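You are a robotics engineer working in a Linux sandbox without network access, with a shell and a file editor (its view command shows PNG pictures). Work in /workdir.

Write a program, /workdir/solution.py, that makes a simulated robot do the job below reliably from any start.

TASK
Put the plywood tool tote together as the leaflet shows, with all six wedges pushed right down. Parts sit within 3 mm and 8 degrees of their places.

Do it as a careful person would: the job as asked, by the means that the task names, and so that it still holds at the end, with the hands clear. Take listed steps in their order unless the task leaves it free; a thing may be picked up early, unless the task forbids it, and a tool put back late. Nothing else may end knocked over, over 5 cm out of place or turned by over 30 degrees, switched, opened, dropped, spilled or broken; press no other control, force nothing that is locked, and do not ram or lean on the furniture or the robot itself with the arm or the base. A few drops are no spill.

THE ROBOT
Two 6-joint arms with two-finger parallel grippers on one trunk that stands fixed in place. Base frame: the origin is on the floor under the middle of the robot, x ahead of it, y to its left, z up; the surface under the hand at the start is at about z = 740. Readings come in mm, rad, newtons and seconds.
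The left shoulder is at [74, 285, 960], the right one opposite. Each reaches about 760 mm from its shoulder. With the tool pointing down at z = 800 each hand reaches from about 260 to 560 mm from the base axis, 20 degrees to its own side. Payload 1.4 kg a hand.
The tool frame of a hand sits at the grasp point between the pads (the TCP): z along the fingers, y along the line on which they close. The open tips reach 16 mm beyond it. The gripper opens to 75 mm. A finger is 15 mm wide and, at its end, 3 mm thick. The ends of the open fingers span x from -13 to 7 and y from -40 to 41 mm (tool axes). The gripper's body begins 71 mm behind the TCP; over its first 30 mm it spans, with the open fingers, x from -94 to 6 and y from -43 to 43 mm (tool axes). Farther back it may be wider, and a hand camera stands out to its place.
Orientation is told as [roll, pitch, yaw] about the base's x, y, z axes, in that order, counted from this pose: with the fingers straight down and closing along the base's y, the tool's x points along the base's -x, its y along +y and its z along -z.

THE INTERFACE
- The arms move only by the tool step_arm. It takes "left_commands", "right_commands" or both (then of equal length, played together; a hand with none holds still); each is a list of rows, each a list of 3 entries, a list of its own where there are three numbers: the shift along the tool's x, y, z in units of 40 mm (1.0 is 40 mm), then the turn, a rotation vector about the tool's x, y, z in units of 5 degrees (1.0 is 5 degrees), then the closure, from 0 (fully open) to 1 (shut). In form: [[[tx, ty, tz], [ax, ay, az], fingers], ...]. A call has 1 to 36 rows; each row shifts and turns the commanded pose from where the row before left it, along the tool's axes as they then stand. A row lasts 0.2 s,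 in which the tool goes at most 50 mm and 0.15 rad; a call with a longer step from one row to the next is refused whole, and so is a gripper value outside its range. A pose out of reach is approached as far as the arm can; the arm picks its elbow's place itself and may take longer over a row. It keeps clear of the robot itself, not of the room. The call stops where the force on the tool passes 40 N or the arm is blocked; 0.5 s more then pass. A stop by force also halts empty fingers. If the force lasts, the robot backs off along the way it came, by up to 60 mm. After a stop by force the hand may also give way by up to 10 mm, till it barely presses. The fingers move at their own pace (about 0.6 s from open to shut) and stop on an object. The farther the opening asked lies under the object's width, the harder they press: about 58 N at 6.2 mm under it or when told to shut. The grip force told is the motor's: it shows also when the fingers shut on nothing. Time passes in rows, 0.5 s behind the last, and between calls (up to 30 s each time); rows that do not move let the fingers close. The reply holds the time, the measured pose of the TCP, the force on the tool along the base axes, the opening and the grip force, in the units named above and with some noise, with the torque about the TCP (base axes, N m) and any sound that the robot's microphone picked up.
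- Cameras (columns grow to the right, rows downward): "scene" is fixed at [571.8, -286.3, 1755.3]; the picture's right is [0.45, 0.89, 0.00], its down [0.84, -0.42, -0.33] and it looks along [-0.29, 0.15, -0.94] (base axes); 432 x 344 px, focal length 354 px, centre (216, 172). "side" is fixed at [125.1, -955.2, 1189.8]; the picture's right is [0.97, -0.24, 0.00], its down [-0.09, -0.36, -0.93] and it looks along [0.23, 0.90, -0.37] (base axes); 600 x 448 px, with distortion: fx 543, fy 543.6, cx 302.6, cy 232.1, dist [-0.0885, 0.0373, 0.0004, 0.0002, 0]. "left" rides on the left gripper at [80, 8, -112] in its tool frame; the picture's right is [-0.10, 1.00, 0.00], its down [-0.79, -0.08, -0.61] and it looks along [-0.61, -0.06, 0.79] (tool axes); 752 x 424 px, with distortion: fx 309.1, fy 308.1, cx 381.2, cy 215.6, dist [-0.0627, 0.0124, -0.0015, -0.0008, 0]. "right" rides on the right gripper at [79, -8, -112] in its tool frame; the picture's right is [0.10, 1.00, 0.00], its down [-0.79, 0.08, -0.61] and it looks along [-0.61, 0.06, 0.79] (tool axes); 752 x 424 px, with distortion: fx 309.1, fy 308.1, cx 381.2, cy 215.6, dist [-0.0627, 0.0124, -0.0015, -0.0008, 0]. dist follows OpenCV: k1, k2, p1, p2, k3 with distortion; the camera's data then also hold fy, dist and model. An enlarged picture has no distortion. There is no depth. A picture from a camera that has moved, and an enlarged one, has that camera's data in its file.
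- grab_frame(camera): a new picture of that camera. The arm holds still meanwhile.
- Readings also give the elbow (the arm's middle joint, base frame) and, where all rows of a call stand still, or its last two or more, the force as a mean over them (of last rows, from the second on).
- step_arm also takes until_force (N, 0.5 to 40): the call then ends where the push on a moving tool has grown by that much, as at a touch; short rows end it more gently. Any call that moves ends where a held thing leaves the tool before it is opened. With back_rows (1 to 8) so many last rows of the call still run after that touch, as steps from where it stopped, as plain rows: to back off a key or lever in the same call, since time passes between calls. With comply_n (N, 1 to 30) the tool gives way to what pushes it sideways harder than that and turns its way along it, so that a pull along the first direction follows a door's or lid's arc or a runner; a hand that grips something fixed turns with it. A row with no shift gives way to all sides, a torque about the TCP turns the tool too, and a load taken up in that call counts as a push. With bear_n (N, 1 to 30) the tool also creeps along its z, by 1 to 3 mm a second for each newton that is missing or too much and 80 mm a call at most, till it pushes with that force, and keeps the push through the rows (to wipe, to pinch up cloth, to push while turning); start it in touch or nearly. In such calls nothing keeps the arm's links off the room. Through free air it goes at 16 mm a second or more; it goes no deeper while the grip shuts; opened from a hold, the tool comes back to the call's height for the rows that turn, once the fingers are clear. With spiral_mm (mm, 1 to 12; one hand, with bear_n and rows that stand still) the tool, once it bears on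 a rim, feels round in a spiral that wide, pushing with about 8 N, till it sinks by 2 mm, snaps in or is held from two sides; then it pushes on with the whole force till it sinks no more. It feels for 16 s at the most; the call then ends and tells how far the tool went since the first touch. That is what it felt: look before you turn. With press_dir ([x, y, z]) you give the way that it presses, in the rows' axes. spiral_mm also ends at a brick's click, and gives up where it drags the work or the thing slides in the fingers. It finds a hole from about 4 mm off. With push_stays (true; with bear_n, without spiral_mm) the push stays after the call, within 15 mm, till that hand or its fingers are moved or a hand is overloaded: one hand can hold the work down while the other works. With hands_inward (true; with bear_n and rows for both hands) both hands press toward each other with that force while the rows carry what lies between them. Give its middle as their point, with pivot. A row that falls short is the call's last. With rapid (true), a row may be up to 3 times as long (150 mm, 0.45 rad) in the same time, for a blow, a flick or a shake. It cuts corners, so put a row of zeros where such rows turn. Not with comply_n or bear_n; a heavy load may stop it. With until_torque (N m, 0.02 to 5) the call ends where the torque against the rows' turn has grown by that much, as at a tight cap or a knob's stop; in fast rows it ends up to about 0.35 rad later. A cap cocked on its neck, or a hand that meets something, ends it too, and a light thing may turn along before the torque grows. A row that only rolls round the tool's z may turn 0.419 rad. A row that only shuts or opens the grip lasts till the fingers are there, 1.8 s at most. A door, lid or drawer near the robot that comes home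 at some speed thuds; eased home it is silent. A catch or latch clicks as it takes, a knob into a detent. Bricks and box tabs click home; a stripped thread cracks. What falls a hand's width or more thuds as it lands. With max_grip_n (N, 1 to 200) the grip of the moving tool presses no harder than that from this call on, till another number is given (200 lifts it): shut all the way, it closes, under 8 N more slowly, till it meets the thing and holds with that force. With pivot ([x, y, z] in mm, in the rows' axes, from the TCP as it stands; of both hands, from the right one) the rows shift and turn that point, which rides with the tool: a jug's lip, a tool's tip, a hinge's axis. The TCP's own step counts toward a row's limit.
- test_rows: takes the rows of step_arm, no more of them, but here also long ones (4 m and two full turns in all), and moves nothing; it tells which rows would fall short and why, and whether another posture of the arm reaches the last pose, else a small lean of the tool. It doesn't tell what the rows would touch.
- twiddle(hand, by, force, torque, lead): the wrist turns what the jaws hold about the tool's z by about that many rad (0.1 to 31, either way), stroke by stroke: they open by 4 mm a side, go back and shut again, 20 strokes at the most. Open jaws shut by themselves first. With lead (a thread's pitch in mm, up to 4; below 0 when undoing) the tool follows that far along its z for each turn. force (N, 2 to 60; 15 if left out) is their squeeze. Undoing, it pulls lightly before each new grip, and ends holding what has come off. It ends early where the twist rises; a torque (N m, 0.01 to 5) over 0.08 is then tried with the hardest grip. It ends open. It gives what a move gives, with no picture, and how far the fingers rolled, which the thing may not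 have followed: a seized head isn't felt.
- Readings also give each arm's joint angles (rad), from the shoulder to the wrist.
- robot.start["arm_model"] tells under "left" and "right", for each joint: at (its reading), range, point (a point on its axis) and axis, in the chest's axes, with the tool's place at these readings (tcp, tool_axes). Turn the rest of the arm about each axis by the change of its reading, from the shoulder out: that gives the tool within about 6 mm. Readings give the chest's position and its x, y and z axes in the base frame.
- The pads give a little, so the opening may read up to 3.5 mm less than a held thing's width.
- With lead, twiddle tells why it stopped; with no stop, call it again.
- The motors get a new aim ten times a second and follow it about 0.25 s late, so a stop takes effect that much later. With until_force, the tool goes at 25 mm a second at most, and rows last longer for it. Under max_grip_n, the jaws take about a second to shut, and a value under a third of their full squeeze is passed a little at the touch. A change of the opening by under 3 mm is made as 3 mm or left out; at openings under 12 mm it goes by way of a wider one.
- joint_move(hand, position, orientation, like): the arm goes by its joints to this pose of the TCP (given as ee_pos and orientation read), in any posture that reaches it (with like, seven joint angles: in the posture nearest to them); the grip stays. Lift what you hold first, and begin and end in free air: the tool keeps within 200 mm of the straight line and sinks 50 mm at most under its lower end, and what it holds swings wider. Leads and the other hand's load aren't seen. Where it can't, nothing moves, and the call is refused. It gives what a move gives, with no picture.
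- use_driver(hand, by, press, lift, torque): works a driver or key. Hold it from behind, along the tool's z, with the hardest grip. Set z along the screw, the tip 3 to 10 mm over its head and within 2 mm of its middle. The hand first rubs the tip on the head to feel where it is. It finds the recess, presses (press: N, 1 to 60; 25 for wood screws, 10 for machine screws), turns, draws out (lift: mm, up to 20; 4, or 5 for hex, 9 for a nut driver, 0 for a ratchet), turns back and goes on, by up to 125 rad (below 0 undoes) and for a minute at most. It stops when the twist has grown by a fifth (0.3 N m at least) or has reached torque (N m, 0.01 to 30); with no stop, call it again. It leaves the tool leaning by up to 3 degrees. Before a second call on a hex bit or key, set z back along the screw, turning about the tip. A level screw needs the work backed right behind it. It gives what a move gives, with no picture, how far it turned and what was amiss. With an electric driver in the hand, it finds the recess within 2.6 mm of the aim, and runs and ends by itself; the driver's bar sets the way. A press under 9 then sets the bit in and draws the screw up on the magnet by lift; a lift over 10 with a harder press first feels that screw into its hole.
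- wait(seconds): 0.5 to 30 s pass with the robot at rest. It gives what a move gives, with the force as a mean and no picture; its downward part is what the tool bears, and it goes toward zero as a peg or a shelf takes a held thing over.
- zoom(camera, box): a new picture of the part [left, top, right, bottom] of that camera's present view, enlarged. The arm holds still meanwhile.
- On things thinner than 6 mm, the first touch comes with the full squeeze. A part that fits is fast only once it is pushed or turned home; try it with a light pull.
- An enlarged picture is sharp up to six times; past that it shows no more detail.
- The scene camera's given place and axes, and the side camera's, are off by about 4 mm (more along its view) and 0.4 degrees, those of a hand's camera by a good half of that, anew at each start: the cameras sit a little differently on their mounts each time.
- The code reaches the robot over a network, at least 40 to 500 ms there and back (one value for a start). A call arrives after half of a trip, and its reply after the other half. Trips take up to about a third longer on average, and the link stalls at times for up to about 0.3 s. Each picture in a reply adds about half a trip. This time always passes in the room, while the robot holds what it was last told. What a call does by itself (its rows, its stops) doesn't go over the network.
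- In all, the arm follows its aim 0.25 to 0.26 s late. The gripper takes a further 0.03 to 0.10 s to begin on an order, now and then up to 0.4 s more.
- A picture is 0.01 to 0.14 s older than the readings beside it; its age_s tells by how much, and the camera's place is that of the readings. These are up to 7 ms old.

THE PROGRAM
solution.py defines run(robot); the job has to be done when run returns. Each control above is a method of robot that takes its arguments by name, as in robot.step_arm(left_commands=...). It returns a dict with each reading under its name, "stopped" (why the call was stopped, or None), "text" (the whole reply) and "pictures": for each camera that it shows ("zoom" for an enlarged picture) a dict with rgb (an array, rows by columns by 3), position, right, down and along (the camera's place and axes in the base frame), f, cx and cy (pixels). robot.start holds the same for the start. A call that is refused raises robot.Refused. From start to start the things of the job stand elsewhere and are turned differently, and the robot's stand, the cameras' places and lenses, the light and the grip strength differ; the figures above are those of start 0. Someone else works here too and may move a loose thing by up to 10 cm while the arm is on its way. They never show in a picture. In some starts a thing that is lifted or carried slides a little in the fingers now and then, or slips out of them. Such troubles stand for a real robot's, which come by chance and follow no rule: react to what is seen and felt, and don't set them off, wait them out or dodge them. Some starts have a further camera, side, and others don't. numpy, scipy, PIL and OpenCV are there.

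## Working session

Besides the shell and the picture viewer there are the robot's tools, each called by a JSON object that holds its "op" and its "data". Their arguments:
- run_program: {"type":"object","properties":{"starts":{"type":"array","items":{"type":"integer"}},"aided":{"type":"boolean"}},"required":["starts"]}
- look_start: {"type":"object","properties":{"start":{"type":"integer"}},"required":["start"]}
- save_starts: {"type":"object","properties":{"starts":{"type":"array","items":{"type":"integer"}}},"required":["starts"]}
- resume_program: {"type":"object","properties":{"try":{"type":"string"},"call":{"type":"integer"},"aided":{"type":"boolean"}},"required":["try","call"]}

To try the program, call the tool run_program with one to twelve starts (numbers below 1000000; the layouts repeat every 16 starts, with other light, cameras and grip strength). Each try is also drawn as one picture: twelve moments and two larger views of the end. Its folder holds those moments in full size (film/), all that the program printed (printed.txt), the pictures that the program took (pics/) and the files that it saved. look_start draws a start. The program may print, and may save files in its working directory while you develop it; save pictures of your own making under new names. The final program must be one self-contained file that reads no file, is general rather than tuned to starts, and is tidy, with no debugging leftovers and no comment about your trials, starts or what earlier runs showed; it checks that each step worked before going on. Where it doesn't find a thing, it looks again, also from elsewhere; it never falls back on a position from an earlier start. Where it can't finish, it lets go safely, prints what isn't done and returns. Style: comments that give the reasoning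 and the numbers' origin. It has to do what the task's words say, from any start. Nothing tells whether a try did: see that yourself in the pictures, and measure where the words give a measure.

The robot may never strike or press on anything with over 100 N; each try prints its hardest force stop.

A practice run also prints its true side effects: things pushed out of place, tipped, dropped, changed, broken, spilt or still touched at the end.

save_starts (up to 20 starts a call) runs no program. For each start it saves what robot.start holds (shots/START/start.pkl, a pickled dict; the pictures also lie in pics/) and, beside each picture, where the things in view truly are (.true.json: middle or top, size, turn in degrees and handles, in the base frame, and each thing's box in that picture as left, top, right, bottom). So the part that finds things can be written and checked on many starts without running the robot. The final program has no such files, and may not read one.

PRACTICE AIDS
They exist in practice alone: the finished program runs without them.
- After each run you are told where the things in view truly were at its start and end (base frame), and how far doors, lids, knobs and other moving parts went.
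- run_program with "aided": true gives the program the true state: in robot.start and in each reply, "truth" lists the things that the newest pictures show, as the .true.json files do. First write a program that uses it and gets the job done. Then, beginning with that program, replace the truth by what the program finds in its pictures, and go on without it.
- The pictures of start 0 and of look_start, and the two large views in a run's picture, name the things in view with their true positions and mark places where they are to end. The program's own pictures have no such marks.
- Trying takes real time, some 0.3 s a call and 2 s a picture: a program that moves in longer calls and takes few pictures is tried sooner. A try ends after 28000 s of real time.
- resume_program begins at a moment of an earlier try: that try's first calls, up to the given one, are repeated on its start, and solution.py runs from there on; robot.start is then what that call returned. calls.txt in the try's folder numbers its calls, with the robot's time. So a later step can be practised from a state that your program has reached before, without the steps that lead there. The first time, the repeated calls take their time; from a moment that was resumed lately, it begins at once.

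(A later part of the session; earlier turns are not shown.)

```bash
cd /workdir; cat src/j_work.py
```

```text
# ---------------------------------------------------------------------------
# Taking a part and setting it in
# ---------------------------------------------------------------------------

IN_PLANE = np.array([1, 0, 1, 0, 1, 0])     # the pads square a part up; only these ways can it lie off between them


def offsets(part, way, up=0.0):
    """How far the part's key points lie short of their seat, and how they lie beside the way there."""
    gaps = apply(way.at(), way.keys) + up * Z - apply(part.T, way.keys)
    short = gaps @ way.direction()
    return short, gaps - np.outer(short, way.direction())


class Worker(Planner):
    # Seeing the part

    def views(self, arm, part, eyes, points, whole, get):
        """Pictures for placing a part: a wedge needs an enlarged one, the other parts fill the view as it is."""
        pictures = [get(arm.camera)] if whole or part.shape is not WEDGE else []
        if part.shape is WEDGE:
            pictures.append(get(arm.camera, corners_of([part]), 32))
        return pictures + [get(eye, points, 45) for eye in eyes]

    def place(self, pictures, part, guesses):
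        """Fits all that is in view. The part has few edges beside the rest, so it also gets a search of its own
        from each guess (a pose on its parent and its looseness). Later ones have to do clearly better; the second
        is tried only if the first isn't good, and the rest only if both are poor."""
        part.local, basis = guesses[0]
        fit = self.fit(pictures, {part: basis}, 3)
        best = joint = (fit.seen(part)[1] + 0.03, part.local)
        for k, (part.local, looseness) in enumerate(guesses):
            count, share = Fit(pictures, [part], self.hiders(), {part: looseness}, 4).seen(part)
            best = max(best, (share * (count > 0.6 * fit.seen(part)[0]) - 0.07 * min(k, 2), part.local), key=lambda b: b[0])
            if k < 2 and (best[0] > 0.8 - 0.2 * k or fit.seen(part)[0] < 12):
                break
        part.local = best[1]
        return fit if best is joint else self.fit(pictures, {part: basis / 3}, 1)

    def is_plausible(self, fit, bodies):
        """Where things are right, 60 % or more of their edges are found, and elsewhere some 30 %."""
        count, share = fit.seen(*bodies)
        return count < 12 or share > 0.42

    def check_seen(self, fit, bodies, name):
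        if not self.is_plausible(fit, bodies):
            raise Trouble(f"the {name} is not where it should be")

    def sight(self, arm, part, whole):
        """Places the hand and a part that it is about to take."""
        play = ((0.6, 0.4, 0.3), (1, 1, 2)) if part.shape is WEDGE else ((1, 0.3, 0), (0.1, 0, 0.2))
        pictures = self.views(arm, part, [], None, whole, self.picture)
        fit = self.fit(pictures, {part: loose(*play, part.T)} if part.parent and part.home is None else {}, 3)
        if not self.is_plausible(fit, [part]):
            self.doubted.add(part)
            if part.shape is WEDGE:
                self.lose(part)
            raise Trouble(f"the {part.name} is not where it should be")

    def in_hand(self, arm, slip):
        """How a held part may lie between the pads: it slides by slip mm and swings about the fingertips.
        The bar, held by two edges, may also have rolled a little."""
        part = arm.held
        basis = loose((slip, 0.3, slip), (0.6, 1.5 * slip, 0.7), arm.hand.T, apply(arm.hand.T, FINGERTIP * Z) - part.T[:3, 3])
        return np.hstack([basis, loose(0, (2 * slip, 0, 0), part.T)]) if arm.holds_by_edges() else basis

    def watch(self, arm, eyes=(), points=None, whole=False, slip=0.8):
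        """Places the held part and what is round it, by the hand's own camera and the other eyes."""
        part, meant = arm.held, arm.grasp["T"]
        if not arm.has_hold():
            raise Trouble(f"the {part.name} has slipped out")
        off = difference(inv(arm.lie @ meant), np.eye(4))
        local = arm.lie if part.shape is BAR else inv(meant @ twisted(np.eye(4), off * IN_PLANE))
        pictures = self.views(arm, part, eyes, points, whole, self.picture)
        # It may have slid down between the pads, or swung about the fingertips.
        down, wide = unit(arm.hand.T[2, :3] * (-1, 0, -1)), self.in_hand(arm, 5)
        slides = np.r_[0, np.arange(12, max(arm.grasp["depth"], 45), 10)]
        moves = [np.r_[mm * down, 0, 0, 0] for mm in slides] + [np.r_[0, 0, 0, Y * a * DEG] for a in (-45, -22, 22, 45)]
        fit = self.place(pictures, part, [(local, self.in_hand(arm, slip))] + [(twisted(local, move, FINGERTIP * Z), wide) for move in moves])
        # The hand's own camera gives the same picture each time, with the same error in depth, which mustn't add up.
        if eyes or norm(apply(part.local, part.shape.corners) - apply(local, part.shape.corners), axis=1).max() > 2:
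            arm.lie = part.local
        say("     in hand", (difference(inv(part.local @ meant), np.eye(4)) / SHIFT_TURN).round(1), fit.seen(part))
        return fit

    def examine(self, arm):
        """A hand's own camera sees a panel edge on, and may miss that it has slid. So the other looks at it from aside."""
        part, other = arm.held, arm.other
        points = np.vstack([corners_of([part]), corners_of([part]) - 40 * Z])

        def cost():
            view = self.imagined(other.camera)
            aside = abs(unit(other.camera.T[:3, 3] - points.mean(0)) @ arm.hand.T[:3, 1])
            return -4 * aside * self.count_seen(view, part) / len(part.shape.edge) - 0.2 * min(len(self.in_view([view])), 3)

        bodies = self.obstacles(other)
        q = None if other.held else self.best_of(other, self.viewpoints(other, points.mean(0), 220, 400, 5),
                                                 lambda qs: self.room(other, qs, bodies) > 25, cost)
        corners = q is not None and self.route(other, q, bodies)
        if corners:
            self.go_by(other, corners)
            self.watch(arm, [other.camera], points, True, 2)
            self.park(other)
        else:
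            self.watch(arm, [self.scene], points, True, 2)

    def inspect(self, arm, part, seat, eyes=()):
        """Places a part that has been let go, as it was left or in its seat. Returns whether it is right in."""
        way = seat.facing(part)
        if arm is None:
            arm = max(self.arms, key=lambda a: a.sign * part.T[1, 3] - 1000 * bool(a.held))
            self.hand_view(arm, apply(part.T, part.shape.outline), 150 + part.shape.radius)
        gap = min(norm(way.at()[:3, 3] - part.T[:3, 3]), 20)
        basis = loose(1 + np.abs(way.direction()) * gap / 3, 1.5 + gap / 3)
        points = self.focus(way, part, 0)
        if sum(self.count_seen(p, part) for p in self.views(arm, part, eyes, points, False, self.imagined)) < 20:
            self.hand_view(arm, apply(part.T, part.shape.outline), 150)
        pictures = self.views(arm, part, eyes, points, False, self.picture)
        seated = way.local if part.parent else way.at()
        fit = self.place(pictures, part, [(part.local, basis), (seated, loose(1, 1.5))])
        short, beside = offsets(part, way)
        say("   left at", short.round(1), (beside @ way.on.T[:3, :3]).round(1).tolist(),
            (difference(part.T, way.at())[3:] @ way.on.T[:3, :3] / DEG).round(1), fit.seen(part))
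        if not fit.agrees([part], 10, 0.42):
            self.lose(part)
            raise Trouble(f"the {part.name} hasn't stayed where it was put")
        if seat.kind in ("table", "rest", "holder") and short.max() < 9:     # one picture tells badly how high it stands
            part.T = twisted(way.at(), difference(part.T, way.at()) * (1, 1, 0, 0, 0, 1))
        # Well within the task's 3 mm and 8 degrees; a wedge has to be down to what a picture can tell.
        return (short.max() < (1.0 if part.shape is WEDGE else 1.8) and short.min() > -3 and
                norm(beside, axis=1).max() < 2.8 and norm(difference(part.T, way.at())[3:]) < 6 * DEG)

    def focus(self, way, part, gate):
        """What an enlarged picture has to show of the part and its seat."""
        keys = np.vstack([apply(way.at(short), way.keys) for short in (gate - 16, gate + 10)])
        return np.vstack([keys - 40 * Z, keys + 25 * Z]) if part.shape is BAR else np.vstack([keys, corners_of([part])])

    # Taking

    def make_room(self, arm, hands):
        """Sends the other arm away if it is near any of these poses."""
        angles = np.array([arm.angles(T) for T in hands])
        if not arm.other.busy and self.room(arm, angles, arm.other.bodies, table=False).min() < 28:
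            self.park(arm.other)

    def withdraw(self, arm):
        """Takes the hand out of a tight place, by the way that was noted on going in."""
        way_out, arm.way_out, arm.busy = arm.way_out, None, False
        if way_out is not None:
            if arm.push.any():
                arm.relax()
            must(arm.line(way_out, 10, 0.5))

    def close_on(self, arm, part, grasp):
        """Brings the open fingers round the part, by sight, and shuts them."""
        def hand(back=0.0):
            return backed(part.T @ grasp["come"], back)

        def slip():
            return inv(hand(back)) @ arm.hand.T

        def miss():
            return np.abs((apply(slip(), FINGERTIP * Z) - FINGERTIP * Z) / (2.0, 1.5, 2.5)).max()

        arm.opening, arm.grasp = grasp["span"] + grasp["gape"], grasp.copy()
        arm.grasp["T"], arm.grasp["width"] = grasp["come"], grasp["span"]
        arm.failures.append(hand())     # till it has worked
        self.make_room(arm, [hand(), hand(grasp["depth"])])
        self.travel(arm, arm.angles(hand(grasp["depth"] + HOVER)))
        self.sight(arm, part, True)
        if self.rate_taking(arm, part, np.array([grasp]), 1.0)[0] == np.inf:
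            raise Trouble(f"the {part.name} can't be taken as planned")
        arm.way_out = hand(grasp["depth"] + HOVER)
        must(arm.line(hand(grasp["depth"] + 3), 15, 1.0, 3))
        self.sight(arm, part, False)
        for back in [grasp["depth"] + 3, 0] if grasp["gape"] < 10 else [0]:       # fingers that enter slots are lined up first
            for _ in range(2):
                must(arm.settle(hand(back), miss))
                self.sight(arm, part, False)
                say("take miss", round(miss(), 2), difference(slip(), np.eye(4)) / SHIFT_TURN)
                if miss() < 1.2:
                    break
        arm.lie = inv(grasp["come"] @ twisted(np.eye(4), difference(slip(), np.eye(4)) * IN_PLANE))
        arm.set_opening(0)
        say("gap", arm.gap)
        if part.shape is BAR:
            arm.follow_roll()
        if not arm.has_hold():
            arm.set_opening(grasp["span"] + grasp["gape"])
            self.doubted.add(part)
            raise Trouble(f"the fingers have missed the {part.name}")
        arm.failures.pop()

    def take(self, arm, part, grasp, lift):
        self.close_on(arm, part, grasp)
        part.parent, part.local, part.home = arm.hand, arm.lie, None
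        arm.held, arm.way_out = part, None
        if lift:
            must(arm.line(shifted(arm.hand.T, lift * Z), 6, 0.6))
        self.watch(arm, slip=1.0 if grasp["span"] == grasp["width"] else 2.0)

    # Setting in

    def best_way(self, arm, seat):
        """The way into the seat that suits the part as it really lies in the hand, or None."""
        grasp = np.array([arm.grasp])
        grasp["T"], grasp["span"] = inv(arm.held.local), grasp["width"] + 4 * arm.holds_by_edges()
        for allow in (0.0, 1.0):
            best = (np.inf, None)
            for way in seat.ways():
                if way.cost < best[0]:
                    best = min(best, (self.rate_seating(arm, arm.held, way, grasp, allow)[0], way), key=lambda b: b[0])
            if best[1]:
                return best[1]
        return None

    def bring(self, arm, seat):
        """Carries the held part to just before its seat, with a look from higher up on the way in case
        someone has moved things. Returns the way in, or None if there is none with this grip."""
        def waiting(way, up):
            return shifted(way.at(way.depth + 15), up * Z + (1 + up / 20) * way.aside()) @ inv(arm.held.local)

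        way = self.best_way(arm, seat)
        if way is None or seat.part is arm.held:        # the latter is in its seat already, but not right in
            return way
        self.make_room(arm, [waiting(way, 0), way.at(way.left) @ inv(arm.held.local)])
        for up in (60, 85, 40):
            q = arm.reach(waiting(way, up), 2)
            if spare(q) > 0 and self.room(arm, q, self.obstacles(arm, other=False))[0] > 15:
                self.travel(arm, q)
                fit = self.watch(arm, whole=True)
                self.check_seen(fit, self.group(seat.on), seat.on.name)
                if arm.held.shape is not WEDGE and not fit.agrees([arm.held], 25, 0.66):
                    self.examine(arm)
                way = self.best_way(arm, seat)
                break
        if way:
            self.travel(arm, arm.angles(waiting(way, 0)))
            arm.way_out = waiting(way, 0)
        return way

    def footholds(self, arm, margin):
        """Angles that have the shut fingertips 18 mm over the floor, between its feet. Room between
        the ends is scarce, so the poses with the best margin(angles) are varied over a few rounds."""
        low, high = np.array([(-np.pi, 0, -np.pi, -60, -48), (np.pi, 60 * DEG, np.pi, 60, 48)])
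        numbers = self.random.uniform(low, high, (1500, 5))
        for _ in range(4):
            azimuth, lean, spin, x, y = numbers.T
            T = np.tile(np.eye(4), (len(x), 1, 1))
            T[:, :3, :3] = Rotation.from_euler("ZYZ", np.c_[azimuth, np.pi - lean, spin]).as_matrix()
            T[:, :3, 3] = apply(self.floor.T, np.c_[x, y, np.full(len(x), DECK_Z + 18)])
            q = arm.reach(backed(T, FINGERTIP))
            able = spare(q) > 10 * DEG
            if not able.any():
                return q[able]
            q, margins = q[able], margin(q[able])
            best = numbers[able][np.argsort(-np.minimum(margins, 4))[:40]]
            numbers = np.clip(np.repeat(best, 8, 0) + self.random.normal(0, 0.04 * (high - low), (8 * len(best), 5)), low - (9, 0, 9, 0, 0), high + (9, 0, 9, 0, 0))
        return q

    def helper_for(self, arm, way, gate):
        """Brings the other hand to where its camera best shows how the held part meets the gate. For an end
        it also holds the floor down, which is too light to stay put. Returns the further cameras to use."""
        part, other, holds = arm.held, arm.other, way.kind == "end"
        across = np.eye(3) - 0.7 * np.outer(way.direction(), way.direction())

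        def doubt():
            pictures = self.views(arm, part, [other.camera], self.focus(way, part, gate), True, self.imagined)
            shown = self.in_view(pictures)
            fit = Fit(pictures, shown, self.hiders(), self.freedoms(pictures, shown, {part: self.in_hand(arm, 2)}), 0)
            spreads = fit.doubt_between(part, way.on, apply(part.T, way.keys), fit.foreseen())
            return np.sqrt(np.linalg.eigvalsh(across @ spreads @ across).max())

        def margin(qs):
            centres, radii = other.balls(qs, other.opening)
            apart = clearance(centres, radii, ghosts, 50, table=False).min(1)
            return np.minimum(clearance(centres, radii, bodies).min(1) - (11 if holds else 25), (apart - 30) / 2)

        if way.kind not in ("end", "side", "divider", "bar", "wedge"):     # the other seats are roomy
            return []
        ghosts = []     # the working arm all along its way
        for short in np.linspace(way.left, gate + 15, 2 + int(gate / 80)):
            arm.show(arm.angles(way.at(short) @ inv(part.local)))
            ghosts += [Body("", body.shape, body.T) for body in arm.bodies + [part]]
        arm.show(arm.q, arm.aim - arm.q)
        bodies, other.opening = self.obstacles(other), 0 if holds else 75
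        middle = self.focus(way, part, gate).mean(0)
        options = self.footholds(other, margin) if holds else self.viewpoints(other, middle, 200, 460, 15)
        q = self.best_of(other, options, lambda qs: margin(qs) > 0, lambda: 8 * doubt(), 20)
        if q is None:
            say("no helper")
            self.park(other)
            return [self.scene]
        self.travel(other, q)
        self.fit([self.picture(other.camera)], tries=3)
        say("doubt with other", doubt())
        if holds:
            height = apply(inv(self.floor.T), apply(other.hand.T, FINGERTIP * Z))[2] - DECK_Z
            other.busy, other.way_out = True, shifted(other.hand.T, 8 * Z)
            down = shifted(other.hand.T, -height * Z)
            must(other.line(down, 6))
            must(other.line(down, force=-14 * Z, shake=0.5, calm=3))
        return [other.camera]

    def feed(self, arm, way):
        """Lines the held part up before each gate, eases it through, and pushes it home. Returns the further cameras used."""
        part = arm.held
        up = 4.0 * (way.kind == "end")      # an end is lined up clear of the table, where nothing drags it
        lead = 3.5 * (way.kind in ("end", "bar"))       # a tongue may still stick on its chamfer

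        def hand(short, aside=0.0 * Z):
            return shifted(way.at(short), aside) @ inv(part.local)

        def miss():
            beside = offsets(part, way, up)[1] * (1, 1, 0.3 if up else 1)
            return norm(beside, axis=1).max() / (1.6 if part.shape in (BAR, END) else 1.2)

        def look(gate, whole=False):
            fit = self.watch(arm, eyes, self.focus(way, part, gate), whole)
            self.check_seen(fit, [part], part.name)
            self.check_seen(fit, self.group(way.on), way.on.name)
            short, beside = offsets(part, way)
            arm.way_out = shifted(arm.hand.T, way.aside() - max(way.depth + 18 - short.min(), 0) * way.direction())
            say("   at", short.round(1), (beside @ way.on.T[:3, :3]).round(1).tolist(),
                (difference(part.T, way.at())[3:] @ way.on.T[:3, :3] / DEG).round(1), "bias", (arm.bias / DEG).round(1))
            return short.max()

        def push(short, newtons, aside=0.0 * Z, pace=4):
            point = apply(way.at(short), way.keys).mean(0)
            must(arm.line(hand(short, aside), pace, 1.0, 3, newtons * way.direction() - 3 * Z * bool(up), point))

        def passes(gate):
            for _ in range(3):
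                must(arm.settle(hand(gate + 5.5, up * Z), miss))
                look(gate)
                if miss() < 1:
                    break
            if up:
                must(arm.line(hand(gate + 7, -1.5 * Z), 3, 0.8, 2))
                push(gate + 7, 0)
                push(gate - 14, 4)
            else:
                push(gate - lead - 7, 0, pace=3)
            aside = np.zeros(3)
            for radius in (2.5, 3.5, 5):
                if look(gate) < gate - lead - 2.5:
                    return True
                # It has met the rim. Pressed on lightly, it is slid toward the opening and round it.
                aside = np.clip(aside + offsets(part, way)[1].mean(0), -6, 6)
                push(gate - lead - 1, 2.5, aside)
                must(arm.stir(way.direction(), radius))
                say("   stirred", radius, aside.round(1))
            return look(gate) < gate - lead - 2.5

        arm.busy = True
        gates = [gate for gate in way.gates if way.left + 3 < gate < offsets(part, way)[0].max() + 6]
        eyes = self.helper_for(arm, way, (gates + [0])[0])
        look((gates + [0])[0], True)
        for gate in gates:
            if way.kind == "bar" and gate != gates[0]:
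                # Borne on the window's sill, the bar adds more to the tote's hold on the table than to its drag.
                for short in np.linspace(gates[0] - 15, gate + 20, 5)[1:]:
                    must(arm.line(hand(short, -3 * Z), 8, 0.8, 1))
                    if look(gates[0]) > short + 20:
                        raise Trouble("the bar drags the tote along")
                eyes = self.helper_for(arm, way, gate)
                look(gate)
            if not any(passes(gate) for _ in range(3)):
                raise Trouble(f"the {part.name} doesn't go in")
        beyond = 0.0
        for newtons in [0] if way.left else way.pushes:
            push(way.left - beyond, newtons)
            short = look(0)
            if (-0.8 if part.shape is BAR else -np.inf) < short < 0.8:
                break
            beyond += short * (part.shape is BAR)       # it has no stop, and friction holds it back
        arm.relax()
        if way.depth and short > way.gates[-1] - 2.5:
            raise Trouble(f"the {part.name} isn't far enough in to be let go")
        return eyes

    def release(self, arm):
        arm.held, arm.way_out = None, backed(arm.hand.T, arm.grasp["depth"] + 15)
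        arm.set_opening(arm.grasp["width"] + arm.grasp["gape"])
        self.withdraw(arm)

    def press(self, part, seat, newtons):
        """Presses the middle of the part's top down with shut fingertips. Returns the arm that did, if one can."""
        way, top = seat.facing(part), np.array([0, 0, part.shape.high[2]])
        turns = self.downward(900, 50)[:, :3, :3]
        # Leaning fingertips touch with the lowest side of their 12 x 6 mm end.
        touch = np.c_[np.tanh(-4 * turns[:, 2, :2]) * (5, 2.5) - (0.7, 0), np.full(len(turns), FINGERTIP)]

        def hands(T, up):
            poses = np.tile(np.eye(4), (len(turns), 1, 1))
            poses[:, :3, :3], poses[:, :3, 3] = turns, apply(T, top) + up * Z - (turns @ touch[..., None])[..., 0]
            return poses

        costs = []
        for arm in self.arms:
            stages = [(hands(way.at(), 3), 0.0), (hands(part.T, 25), 0.0)]
            costs.append(self.rate(arm, stages, self.obstacles(arm, [part], other=False), 0.3) + 3 * (1 + turns[:, 2, 2]) +
                         0.1 * np.nan_to_num(travel_time(arm.reach(stages[1][0]), arm.q)))
        which, k = np.unravel_index(np.argmin(costs), (2, len(turns)))
        if costs[which][k] == np.inf:
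            return None
        arm = self.arms[which]
        say("PRESS", arm.side, newtons, "lean", round(angle_between(turns[k, :, 2], -Z) / DEG), round(costs[which][k], 1))
        arm.opening = 0
        self.make_room(arm, [hands(part.T, 0)[k]])
        self.travel(arm, arm.angles(hands(part.T, 25)[k]))
        self.inspect(arm, part, seat)
        arm.way_out, over = hands(part.T, 30)[k], hands(part.T, 5)[k]
        must(arm.settle(over, lambda: norm((arm.hand.T @ (*touch[k], 1) - over @ (*touch[k], 1))[:2]) / 1.5))
        must(arm.line(hands(part.T, 0)[k], 3, 0.8))
        goal = way.at(max(offsets(part, way)[0].mean() - 15, 0))       # on a part that is stuck, each mm more adds 0.6 N
        for force in (2, newtons):
            must(arm.line(hands(goal, 0)[k], 4, 0.8, 3, -force * Z, apply(goal, top)))
        self.withdraw(arm)
        return arm
```

```bash
cd /workdir; cat src/i_plan.py
```

```text
# ---------------------------------------------------------------------------
# Choosing a hand and a grasp
# ---------------------------------------------------------------------------

# T is the hand in the part's frame and width the part's between the pads; come and span are the same
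# before the fingers shut. They come and go wider than the part by gape. Depth is the way from where
# the fingertips first pass the part.
GRASP = np.dtype([("T", float, (4, 4)), ("width", float), ("come", float, (4, 4)), ("span", float),
                  ("gape", float), ("depth", float), ("cost", float)])


def pinches(shape, tips, axis, width, leans, cost, down=-Z, gape=16.0):
    """Grasps that close along axis with the fingertips at one of the tips, turned about that axis
    by leans (degrees) from the direction down. Those are left out where the part is in the hand's way."""
    grasps = []
    for tip, lean, y in itertools.product(np.array(tips, float), leans, (axis, -axis)):
        z = rot(axis * lean * DEG) @ down
        backs = np.arange(160.0)
        depth = backs[shape.distance(tip - np.outer(backs, z)) < 5].max()
        T = pose(tip - FINGERTIP * z, np.c_[cross(y, z), y, z])
        grasps.append((T, width, T, width, gape, depth, cost(tip, lean)))
    grasps = np.array(grasps, GRASP)
    centres, radii = hand_balls(width + 2.0, len(grasps))
    room = shape.distance(carried(grasps["T"], centres).reshape(-1, 3)).reshape(len(grasps), -1) - 1.2 * radii
    return grasps[room.min(1) > 0.5]


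def bar_grasps(axis, width, down, depth, rolls):
    """Far out the hand can only point outward, so it may come rolled round the bar. The shutting
    pads roll the bar flat, unless they come within some 13 degrees of its diagonal."""
    flat = pinches(BAR, [x * X + depth * down for x in (-124, 124)], axis, width, range(-60, 61, 10),
                   lambda tip, lean: abs(lean) / 100 + 0.2 - depth / 30, down)
    grasps, rolls = np.tile(flat, len(rolls)), np.repeat(rolls, len(flat)) * DEG
    grasps["come"][:, :3] = Rotation.from_rotvec(np.outer(rolls, X)).as_matrix() @ grasps["T"][:, :3]
    grasps["span"] = width * np.cos(rolls) + (36 - width) * np.abs(np.sin(rolls))
    grasps["cost"] += 2 * np.abs(rolls)
    return grasps


def edge_grasps(shape, xs, z, axis, width, gape):
    return np.concatenate([pinches(shape, [(x, 2 * s, z) for x in xs], axis, width, range(-50, 51, 10),
                                   lambda tip, lean: abs(lean) / 60 + abs(tip[0]) / 150 + 3 / gape, s * Y, gape) for s in (1, -1)])


def face_grasps(shape):
    """Pinches of a panel's two faces from any side, 10 to 40 mm in from its edge."""
    grid = np.array([(x, 0, z) for x in np.arange(-100, 101, 20) for z in np.arange(13, 150, 28)], float)
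    grasps = pinches(shape, grid[shape.distance(grid) < -4], Y, 9, range(0, 360, 30), lambda tip, lean: 0.5 + norm(tip - shape.middle) / 50)
    return grasps[(grasps["depth"] > 15) & (grasps["depth"] < 45)]


def backed(hands, way):
    """Hand poses drawn back along the fingers."""
    hands = hands.copy()
    hands[..., :3, 3] -= np.asarray(way)[..., None] * hands[..., :3, 2]
    return hands


def upright(tip, lean):
    return tip[2] / 60 + abs(tip[0]) / 60 + abs(lean) / 100


# The fingertips touch first, so they are put near the line of the push that seats the part.
GRASPS = {
    FLOOR: pinches(FLOOR, [(x, y, 24) for x in (-131, 131) for y in (-TENON_Y, TENON_Y)], Y, 26, range(-60, 61, 10),
                   lambda tip, lean: abs(lean) / 100),
    END: pinches(END, [(0, 0, z) for z in (70, 85, 100)], Y, 9, range(-50, 51, 10), upright),
    # Far out the hand has to lean out of a side's plane; it then holds the tooth between the two upper slots.
    SIDE: np.concatenate([pinches(SIDE, [(x, 0, z) for x in (-60, 0, 60) for z in (22, 32)], Y, 9, range(-60, 61, 10), upright),
                          pinches(SIDE, [(0, 0, 39)], X, 56.6, range(-55, 56, 5), lambda tip, lean: 1.2 + abs(lean) / 50, gape=5.5)]),
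    DIVIDER: pinches(DIVIDER, [(0, 0, 22), (0, 0, 32)], Y, 9, range(-60, 61, 10), upright),
    BAR: np.concatenate([bar_grasps(Y, 20, -Z, 6, [0, -13, 13, -26, 26]), bar_grasps(Y, 20, -Z, 1, [0]),
                         bar_grasps(Z, 16, Y, 6, [-22, -30, -38]), bar_grasps(Z, 16, -Y, 6, [22, 30, 38])]),
    WEDGE: np.concatenate([pinches(WEDGE, [(x, 0, z) for x in (-3, 0, 3) for z in (10, 16)], Y, 16, range(-100, 101, 5),
                                   lambda tip, lean: tip[2] / 30 + abs(tip[0]) / 10),
                           pinches(WEDGE, [(0, y, z) for y in (-3, 0, 3) for z in (10, 16)], X, 12, range(-130, 131, 5),
                                   lambda tip, lean: tip[2] / 30 + abs(tip[1]) / 10)] +
                          # One that lies close to something may have to be taken by either end of its head.
                          [pinches(WEDGE, [(0, 0, 3), (0, 0, 23)], axis, width, [s * a for s in (1, -1) for a in range(70, 131, 10)],
                                   lambda tip, lean: 1.2) for axis, width in ((Y, 16), (X, 12))])}
# A fallen part is taken wherever it can be, and then passed to the other hand. If it lies flat that is by its
# edges, 2.5 mm over the table; where it is too wide for that, a finger goes into a slot or a mortise.
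SPARE_GRASPS = {
    END: np.concatenate([face_grasps(END), edge_grasps(END, (-30, 30), 11.6, Z, 23.2, 8),
                         edge_grasps(END, (-70.25, 70.25), 80, X, 19.5, 5.5)]),
    SIDE: np.concatenate([face_grasps(SIDE), edge_grasps(SIDE, (-75, -55, 0, 55, 75), 27, Z, 54, 16),
                          edge_grasps(SIDE, [0], 43, X, 56.6, 5.5), edge_grasps(SIDE, (-115.25, 115.25), 11, X, 11.5, 5.5)]),
    DIVIDER: np.concatenate([face_grasps(DIVIDER), edge_grasps(DIVIDER, (-40, 40), 27, Z, 54, 16),
                             edge_grasps(DIVIDER, (-66.25, 66.25), 11, X, 11.5, 5.5)]),
    BAR: np.concatenate([edge_grasps(BAR, (-80, 0, 80), 0, Z, 16, 16),
                         pinches(BAR, [(x, 0, -4) for x in (-80, 0, 80)], Y, 20, range(-50, 51, 10), lambda tip, lean: abs(lean) / 60)])}
HOVER = 35.0    # how far from the part they wait for the first look

# For each kind of seat: the part's points that have to meet their openings, the mm left to go
# at each such meeting, and the newtons that push it home, try after try.
JOINTS = {"end": ([(-TENON_Y, 0, 30), (TENON_Y, 0, 30)], [38], (5, 7, 8)),
          "wedge": ([(0, 0, -SHANK)], [SHANK], (12, 18, 26)),
          "side": ([(-END_X, 0, 0), (END_X, 0, 0)], [54, 27], (4, 8, 14)),
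          "divider": ([(-SIDE_Y, 0, 0), (SIDE_Y, 0, 0)], [54, 27], (4, 8, 14)),
          "bar": ([(138, 0, 0)], [247, 38], (0, 0, 0, 0, 0)),
          "block": ([(0, 0, -SHANK)], [SHANK], (2, 5)),
          "holder": ([(-30, 0, 0), (30, 0, 0)], [16], (2, 5)),
          "rest": ([(-70, 0, 0), (70, 0, 0)], [0], (1.5,)),
          "table": ([(0, 0, 0)], [0], (1.5,))}
# A part may go in askew, which gains the arm 4 mm of reach a degree, and be let go before it
# binds. The height that it turns about; then degrees of tilt and of yaw, and the mm left to go.
WEDGE_ASKEW = (-5, [(tilt, yaw, min(abs(tilt) + 1.3 * abs(yaw), 14) * (abs(tilt) > 3 or yaw != 0))
                    for tilt in (-3, 0, 3, 6, 9, 12) for yaw in (0, -4, 4, -8, 8)])
ASKEW = {"wedge": WEDGE_ASKEW, "block": WEDGE_ASKEW, "bar": (0, [(0, 0, 0), (2, 0, 0), (4, 0, 0)]),
         "rest": (0, [(0, 0, 0), (0, 0, 4)] + [(s * tilt, 0, tilt / 8) for tilt in (13, 26, 35) for s in (1, -1)])}
# What the ends sweep as they go on, with room for the hands, in the floor's frame.
BUILDING_ROOM = Shape([box(-182, 182, -96, 96, -100, 250)])


class Seat:
    """Where a part belongs on a body, and the straight way (in that body's axes) by which it gets there."""

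    def __init__(self, kind, shape, on, local, way=-Z, left=0.0, cost=0.0):
        self.kind, self.shape, self.on, self.local, self.way = kind, shape, on, local, way
        keys, self.gates, self.pushes = JOINTS[kind]
        self.keys = np.array(keys, float) * (np.sign(local[:3, 0] @ way) if kind == "bar" else 1)
        self.depth, self.left, self.cost = self.gates[0], left, cost
        self.part, self.tries = None, 0

    def is_done(self):
        return self.part is not None and self.part.home is not None

    def aside(self):
        """Where a part waits beside its way in: an end clear of the table, a wedge clear of the end."""
        return 8.0 * Z * (self.kind == "end") + 6 * np.sign(self.local[0, 3]) * self.on.T[:3, 0] * (self.kind == "wedge")

    def facing(self, part):
        """The seat, straight, for the part the way round that it is."""
        return max(self.ways()[:2], key=lambda way: np.trace(way.at()[:3, :3].T @ part.T[:3, :3]))

    def direction(self):
        return self.on.T[:3, :3] @ self.way

    def at(self, short=0.0):
        return shifted(self.on.T @ self.local, -short * self.direction())

    def ways(self):
        """The seat with the part either way round, straight first and then ever more askew."""
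        height, options = ASKEW.get(self.kind, (0, [(0, 0, 0)]))
        outward = np.sign(self.on.T[0, 1]) * X      # turning about this swings the part's foot away from the robot
        ways = []
        for tilt, yaw, left in options:
            turn = (outward * tilt + Z * yaw) * DEG
            T = twisted(self.local, np.r_[0, 0, 0, turn], apply(self.local, height * Z))
            cost = abs(tilt) / (5 if self.depth else 20) + abs(yaw) / 4 + 0.5 * bool(left)
            way = rot(turn) @ self.way if self.depth else self.way
            ways += [Seat(self.kind, self.shape, self.on, T @ half, way, left, cost) for half in (np.eye(4), HALF_TURN)]
        return sorted(ways, key=lambda way: way.cost)


class Planner(Survey):
    def strain(self, arm, hands, opening, bodies, allow):
        """How ill each hand pose suits the arm: near 0 with room all round, infinite where it doesn't fit.
        The margins that are asked for shrink as allow goes from 0 to 1."""
        cost = np.full(len(hands), np.inf)
        q = arm.reach(hands)
        left = spare(q) / DEG
        able = left > 5 - 4 * allow
        if able.any():
            centres, radii = arm.balls(q[able], np.broadcast_to(opening, len(hands))[able], load=False)
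            # The fingertips are placed by sight; farther from them, errors of angle add up.
            need = 1.2 + 0.06 * norm(centres - carried(hands[able], FINGERTIP * Z[None]), axis=2)
            room = (clearance(centres, radii, bodies) - np.minimum(need, 14)).min(1)
            cost[able] = np.where(room > -2.5 * allow, np.exp(-np.maximum(room, -3) / 4), np.inf) + 1.5 * np.exp(-(left[able] - 5) / 10)
        return cost

    def rate(self, arm, stages, bodies, allow=0.0):
        """The worst strain over the stages, each hand poses and openings."""
        worst = np.zeros(len(stages[0][0]))
        for hands, opening in stages:
            k = np.isfinite(worst)
            if k.any():
                worst[k] = np.maximum(worst[k], self.strain(arm, hands[k], np.broadcast_to(opening, len(k))[k], bodies, allow))
        return worst

    def downward(self, count, lean):
        """Random hand poses at the origin, with the fingers within so many degrees of straight down."""
        hands = np.tile(np.eye(4), (count, 1, 1))
        angles = self.random.uniform((-180, 180 - lean, -180), 180, (count, 3))
        hands[:, :3, :3] = Rotation.from_euler("ZYZ", angles, degrees=True).as_matrix()
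        return hands

    def is_blind(self, arm, hands, point, bodies):
        """At which of the hand poses the bodies hide the point from the hand's camera."""
        return ~unhidden(point, (hands @ arm.camera.local)[:, :3, 3], bodies)

    def rate_taking(self, arm, part, grasps, allow=0.0):
        hands, wide = part.T @ grasps["come"], grasps["span"] + grasps["gape"]
        stages = [(backed(hands, share * (grasps["depth"] + HOVER)), wide) for share in (0, 1, 0.33, 0.67)]
        stages += [(shifted(hands, up * Z), grasps["width"]) for up in (15, 30)]
        bodies = self.obstacles(arm, [part], other=False)
        costs = self.rate(arm, stages, bodies, allow)
        if part.shape is WEDGE:     # it is small enough to be hidden altogether
            costs += sum(2.5 * self.is_blind(arm, poses, apply(part.T, 16 * Z) + 4 * Z, bodies) for poses, _ in stages[:2])
        return costs

    def rate_seating(self, arm, part, way, grasps, allow=0.0):
        hands = way.at(way.left) @ grasps["T"]
        stages = [(backed(hands, share * (grasps["depth"] + 15)), grasps["width"] + grasps["gape"]) for share in (0, 1, 0.5)]
        stages += [(way.at(short) @ grasps["T"], grasps["width"]) for short in np.linspace(way.left, way.depth + 15, 4)[1:]]
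        bodies = self.obstacles(arm, [part], other=False)
        costs = self.rate(arm, stages, bodies, allow)
        if way.kind in ("wedge", "block"):
            # The camera should see the tip over its hole; within 20 degrees of the wedge's axis the head hides it.
            over = way.at(SHANK + 6)
            eyes = (grasps["T"] @ arm.camera.local)[:, :3, 3] + SHANK * Z
            costs += 1.5 * self.is_blind(arm, over @ grasps["T"], apply(over, -SHANK * Z), bodies)
            costs += 0.6 * (eyes[:, 2] > np.cos(20 * DEG) * norm(eyes, axis=1))
        if way.kind in ("end", "bar"):      # these go in from the side, where something may stand
            path = np.array([way.at(short) for short in np.arange(0, way.depth + 30, 8)])
            points = carried(path, part.shape.outline[::3])
            strangers = [body for body in bodies if not body.rides_on(way.on)]
            costs += np.inf if clearance(points, np.zeros(points.shape[1]), strangers, table=False).min() < 0 else 0
        if way.kind == "end":       # held by its very top, it would tip under the push
            costs[grasps["T"][:, 2] @ (0, 0, FINGERTIP, 1) > 112] = np.inf
        if way.kind == "bar":       # it is pushed from its rear end, and in a grip in which it can't roll
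            costs[(grasps["T"][:, 0, 3] * way.keys[0, 0] > 0) | (grasps["span"] > grasps["width"] + 3.5)] = np.inf
        return 1.5 * costs + way.cost

    def shunning(self, arm, hands):
        """A cost for hand poses within some 50 mm and 20 degrees of one at which a move has failed."""
        costs = np.zeros(len(hands))
        for T in arm.failures:
            squared_angle = 3 - (hands[:, :3, :3] * T[:3, :3]).sum((1, 2))
            costs += 2.5 * np.exp(-(norm(hands[:, :3, 3] - T[:3, 3], axis=1) / 50) ** 2 - squared_angle / (20 * DEG) ** 2)
        return costs

    def plan(self, parts, seats, allow=0.0):
        """For each part and seat that one grip can join: cost, arm, grasp, and the way into the seat."""
        plans, grasps = {}, GRASPS[seats[0].shape] if seats else None
        takings = [np.array([self.rate_taking(arm, part, grasps, allow) + self.shunning(arm, part.T @ grasps["come"]) for part in parts])
                   + grasps["cost"] for arm in self.arms] if parts and seats else []
< truncated lines 238-245 >
...], allow) +
                                 self.shunning(arm, way.at() @ grasps["T"][able]))
                        for part, row, least in zip(parts, costs, best):
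                            if row.min() < least:
                                plans[part, seat] = (row.min(), arm, grasps[able][row.argmin()], way)
        return plans

    def hole_seats(self):
        return [Seat("block", WEDGE, self.block, inv(self.block.T) @ T) for T in self.free_holes()]

    def seats(self):
        """The leaflet's steps 2 to 7; within a step the order is free, and the bar may go in from either end."""
        floor, across = self.floor, rot(Z * np.pi / 2)
        return [[Seat("end", END, floor, pose((s * END_X, 0, 0), across), -s * X) for s in (1, -1)],
                [Seat("wedge", WEDGE, floor, pose((s * HOLE_X, t * TENON_Y, DECK_Z))) for s in (1, -1) for t in (1, -1)],
                [Seat("side", SIDE, floor, pose((0, s * SIDE_Y, DECK_Z))) for s in (-1, 1)],
                [Seat("divider", DIVIDER, floor, pose((s * DIVIDER_X, 0, DECK_Z), across)) for s in (1, -1)],
                [Seat("bar", BAR, floor, pose((0, 0, WINDOW_Z)), s * X) for s in (1, -1)],
                [Seat("wedge", WEDGE, self.bar, pose((s * HOLE_X, 0, 8))) for s in (1, -1)]]

    def spare_parts(self, shape):
        return [part for part in self.of(shape) if not any(seat.part is part for step in self.steps for seat in step)]

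    def open_seats(self):
        """What is left of the first step that isn't done."""
        for step in self.steps:
            todo = [seat for seat in step if not seat.is_done()]
            if len(todo) > (step[0].kind == "bar"):
                return todo
        return []

    def rest_seats(self):
        """Places to lay the bar down: on the table, or on its rest."""
        places = [Body("table", None, T) for T in self.clearings(BAR, LIES[BAR][:1])[:25]]
        return [Seat("rest", BAR, place, np.eye(4)) for place in places] + [Seat("rest", BAR, self.rest, pose(27 * Z))]

    def table_seats(self, lies):
        return [Seat("table", WEDGE, Body("table"), T) for T in self.clearings(WEDGE, lies)[:90]]

    def clearings(self, shape, lies):
        """Poses on the table that are well away from all else and from the tote to come."""
        low, high = self.table_top
        places = self.random.uniform((*low, -np.pi), (600, high[1], np.pi), (int(25 * shape.radius), 3))
        poses = np.array([pose((x, y, TABLE + height), rot(Z * yaw) @ R)
                          for (x, y, yaw), (R, height) in zip(places, itertools.cycle(lies))])
        points = carried(poses, shape.outline[::3])
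        bodies = self.things + [self.trunk, Body("", BUILDING_ROOM, self.floor.T)]
        room = clearance(points, np.zeros(points.shape[1]), bodies, table=False).min(1)
        return poses[(room > 25) & ((points[..., :2] > low) & (points[..., :2] < high)).all((1, 2))]

    def places_to_lay(self, shape):
        """Lists of places where a part can be put down and taken anew, the safer ones first."""
        if shape is WEDGE:
            return [self.hole_seats(), self.table_seats(WEDGE_LIES[:1]), self.table_seats(WEDGE_LIES[1:])]
        if shape is BAR:
            return [self.rest_seats()]
        return [[Seat("holder", shape, holder, pose((along * (shape.high[0] - 48), y, 9)))       # both ribs still hold it
                 for holder, y, along in itertools.product(self.of(HOLDER), HOLDER_SLOTS.values(), (0, -1, 1))
                 if not any(panel.parent is holder and abs(panel.local[1, 3] - y) < 20 for panel in self.things)]]

    def plan_among(self, things, *arguments):
        """The plans that there would be if these things stood on the bench."""
        now, self.things = self.things, things
        try:
            return self.plan(*arguments)
        finally:
            self.things = now

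    def by_way_of(self, parts, stops, seats, allow, things):
        """The first of two moves that bring a part to one of the seats, with a change of grip at one of the stops."""
        moves, tried = [], set()
        for (part, stop), plan in sorted(self.plan(parts, stops, allow).items(), key=lambda item: item[1][0]):
            if stop not in tried and len(moves) < 4 and len(tried) < 30:
                tried.add(stop)
                others = [thing for thing in things if thing is not part]
                onward = self.plan_among(others, [Body(part.name, part.shape, stop.at())], seats, allow)
                moves += [(plan[0] + min(o[0] for o in onward.values()), (part, stop) + plan)] if onward else []
        return min(moves, key=lambda move: move[0])[1] if moves else None

    def meeting(self, arm, part, lie, seats):
        """Where the arm, with the part at that pose in its hand, can pass it to the other hand in a grip
        that suits one of the seats: the arm's angles, the other's grasp and the seat. Or None."""
        other, grasps = arm.other, GRASPS[part.shape]
        seating = np.array([np.min([self.rate_seating(other, part, way, grasps) for way in seat.ways()], 0) for seat in seats])
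        able = np.isfinite(seating.min(0))
        grasps, seating = grasps[able], seating[:, able]

        def costs():
            hands, wide = arm.hand.T @ lie @ grasps["come"], grasps["span"] + grasps["gape"]
            stages = [(backed(hands, share * (grasps["depth"] + HOVER)), wide) for share in (0, 1)] + [(shifted(hands, 30 * Z), wide)]
            rated = self.rate(other, stages, self.obstacles(other, [part], other=False)) + seating.min(0) + grasps["cost"]
            giver = arm.bodies + [Body("", body.shape, shifted(body.T, -50 * arm.hand.T[:3, 2])) for body in (arm.hand, arm.stalk)]
            for (poses, _), least in zip(stages, (12, 25)):
                k = np.isfinite(rated)
                if k.any():
                    room = clearance(*other.balls(other.reach(poses[k]), wide[k]), giver, 40, table=False).min(1)
                    rated[k] += np.where(room > least, np.exp((least - room) / 8), np.inf)
            return rated + self.shunning(other, hands)

        # Over the table, between the shoulders, and so high that the part clears the tote whichever way it hangs.
        near = self.table_top[0, 0]
        middles = self.random.uniform((near + 60, -100, TABLE + 280), (near + 220, 100, TABLE + 380), (3000, 3))
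        poses = np.tile(np.eye(4), (len(middles), 1, 1))
        poses[:, :3, :3] = Rotation.from_quat(self.random.normal(size=(len(middles), 4))).as_matrix()
        poses[:, :3, 3] = middles - poses[:, :3, :3] @ part.shape.middle
        options = arm.reach(poses @ inv(lie))
        bodies = self.obstacles(arm, [part], other=False)
        q = self.best_of(arm, options[spare(options) > 15 * DEG], lambda qs: self.room(arm, qs, bodies) > 25,
                         lambda: costs().min(), 100) if able.any() else None
        if q is None:
            return None
        arm.show(q)
        k = costs().argmin()
        arm.show(arm.q, arm.aim - arm.q)
        return q, grasps[k], seats[seating[:, k].argmin()]

    def passing_move(self, parts, seats, allow):
        """A move that takes a part only to pass it on; it has no way into the seat."""
        grasps = np.concatenate([GRASPS[parts[0].shape], SPARE_GRASPS[parts[0].shape]])
        for part, arm in itertools.product(parts, self.arms):
            costs = self.rate_taking(arm, part, grasps, allow) + grasps["cost"] + self.shunning(arm, part.T @ grasps["come"])
            for k in np.argsort(costs + self.random.uniform(0, 1, len(costs)))[:6]:     # the chance gives them variety
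                meeting = costs[k] < np.inf and self.meeting(arm, part, inv(grasps["T"][k]), seats)
                if meeting:
                    return part, meeting[2], costs[k], arm, grasps[k], None
        return None

    def tidying_move(self, allow):
        """Loose wedges go into their block first: there they are out of the ends' way,
        can't be knocked over, and stand as the seats want them."""
        wedges = [w for w in self.spare_parts(WEDGE) if w.parent is not self.block and w is not self.waiting]
        holes = self.hole_seats()
        plans = self.plan(wedges, holes, allow)
        if plans:
            key = min(plans, key=lambda k: plans[k][0])
            return key + plans[key]
        # One that lies badly is laid down at a better angle, from where it goes into a hole or at least onto its tip.
        return wedges and (self.by_way_of(wedges, self.table_seats(WEDGE_LIES), holes, allow, self.things) or
                           self.by_way_of(wedges, self.table_seats(WEDGE_LIES[1:]), self.table_seats(WEDGE_LIES[:1])[:30], allow, self.things))

    def floor_costs(self, poses):
        """How ill each pose of the floor suits the work. By the ratings of the seats, the hands do best where it lies
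        square to the robot, near its middle and some 400 mm out; and the fingers need 18 mm beside a wedge."""
        x, y = poses[:, :2, 3].T
        costs = np.maximum((385 - x) / 25, (x - 430) / 70).clip(0) ** 2 + (y / 110) ** 2 + (poses[:, 0, 0] / (6 * DEG)) ** 2
        for thing in self.things:
            if not any(thing.rides_on(body) for body in (self.floor, self.arms[0].hand, self.arms[1].hand)):
                points = carried(inv(poses) @ thing.T, thing.shape.outline[::2])
                room = BUILDING_ROOM.distance(points.reshape(-1, 3)).reshape(len(poses), -1).min(1)
                costs += np.minimum((18 * (thing.shape is WEDGE) - room).clip(0) / 14, 3) ** 2
        return costs

    def sliding_move(self, gain):
        """Arm, handle, grasp and the floor's new pose, if sliding the tote lowers the floor's cost by gain.
        It is drawn by a tenon or a wedged end; an end without a wedge would stay behind if it were pulled."""
        now, tote = self.floor.T, self.group(self.floor)
        ways = self.random.uniform(-0.1, 1.1, (1500, 6)) * difference(flat_pose(400, 0, TABLE, np.pi / 2), now) * (1, 1, 0, 0, 0, 1)
        ways[:, :2] += self.random.normal(0, 15, (len(ways), 2))
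        costs = self.floor_costs(np.array([twisted(now, way) for way in ways])) + (norm(ways[:, :3], axis=1) / 150) ** 2
        handles = [self.floor]
        for seat in self.steps[0]:
            if any(wedge.is_done() and wedge.local[0, 3] * seat.local[0, 3] > 0 for wedge in self.steps[1]):
                handles += [seat.part] if seat.part else []
            elif seat.part:
                costs[ways[:, :3] @ seat.direction() > 1] = np.inf
        outline = np.vstack([apply(body.T, body.shape.outline[::2]) for body in tote])
        for k in np.argsort(costs)[[0, 3, 8, 20, 45, 90, 180, 360]]:      # ever smaller gains, as the best may be out of reach
            if costs[k] > self.floor_costs(now[None])[0] - gain:
                break
            moves = np.array([twisted(now, ways[k] * share) for share in np.linspace(0, 1, 7)]) @ inv(now)
            room = clearance(carried(moves, outline), np.zeros(len(outline)), self.obstacles(self.arms[0], tote, False), table=False).min(1)
            options = []
            for arm, part in itertools.product([arm for arm in self.arms if not arm.held and room.min() > min(room[0] - 1, 8)], handles):
                grasps = GRASPS[part.shape]
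                hands, wide = part.T @ grasps["T"], grasps["width"] + grasps["gape"]
                stages = [(backed(move @ hands, back), wide) for move in moves[3::3] for back in (0, grasps["depth"] + 15)]
                rated = (self.rate_taking(arm, part, grasps, 0.3) + grasps["cost"] + self.shunning(arm, hands) +
                         self.rate(arm, stages, self.obstacles(arm, tote, other=False), 0.3))
                options.append((rated.min(), arm, part, grasps[rated.argmin()], moves[-1] @ now))
            best = min(options, key=lambda option: option[0], default=(np.inf,))
            if best[0] < 5:
                say("SLIDE", ways[k][:2].round(), round(ways[k][5] / DEG), "cost", self.floor_costs(now[None]).round(1), costs[k].round(1), best[1].side, best[2].name, round(best[0], 1))
                return best[1:]
        return None

    def clearing_move(self, allow):
        """The bar is moved while it can be reached, if the tote will hide it."""
        if any(seat.part for seat in self.steps[0]):
            return None
        later = [Body("", seat.shape, seat.local, seat.on) for step in self.steps[:4] for seat in step]
        later += [thing for thing in self.things if thing.shape not in (END, SIDE, DIVIDER)]
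        if not self.plan_among(later, [self.bar], self.steps[4], allow):
            return self.by_way_of([self.bar], self.rest_seats(), self.steps[4], allow, later)
        return None

    def fallen_panels(self):
        return [thing for thing in self.things if thing.shape in HOLDER_SLOTS and thing.parent is None]

    def building_move(self, allow):
        todo = self.open_seats()
        parts = self.spare_parts(todo[0].shape)
        parts = [part for part in parts if part in self.fallen_panels()] or parts       # it may lie on the tote or on other parts
        plans = self.plan(parts, todo, allow)
        # A change of grip comes first if without it a seat would get no part, or a part that is needed no seat.
        bare = [seat for seat in todo if not any((part, seat) in plans for part in parts)]
        idle = [part for part in parts if not any((part, seat) in plans for seat in todo)]
        if not plans or (len(parts) == len(todo) and (bare or idle)):
            move, places = None, self.places_to_lay(todo[0].shape)
            for stops in places:
                move = move or self.by_way_of(idle or parts, stops, bare or todo, allow, self.things)
            if todo[0].shape is not WEDGE:      # a wedge is too small for two hands
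                move = move or self.passing_move(idle or parts, bare or todo, allow)
                lying = [part for part in parts if part.T[2, 2] < 0.7]
                move = move or (self.passing_move(lying, places[0], allow) if lying else None)
            self.waiting = move and move[0]
            if move or not plans:
                return move
        if len(parts) < len(todo):
            key = min(plans, key=lambda k: plans[k][0])
        else:
            # Of the best way to share the parts out, the hardest move comes first, while there is most room.
            shares = min(itertools.permutations(parts, len(todo)),
                         key=lambda share: sum(plans.get(key, (20,))[0] for key in zip(share, todo)))
            key = max((key for key in zip(shares, todo) if key in plans), key=lambda k: plans[k][0])
        return key + plans[key]

    def first_move(self, *kinds):
        """Part, seat, cost, arm, grasp and way, or None. Narrower margins are taken only where the full ones give nothing."""
        return next(filter(None, (kind(allow) for kind, allow in itertools.product(kinds, (0.0, 0.6)))), None)
```

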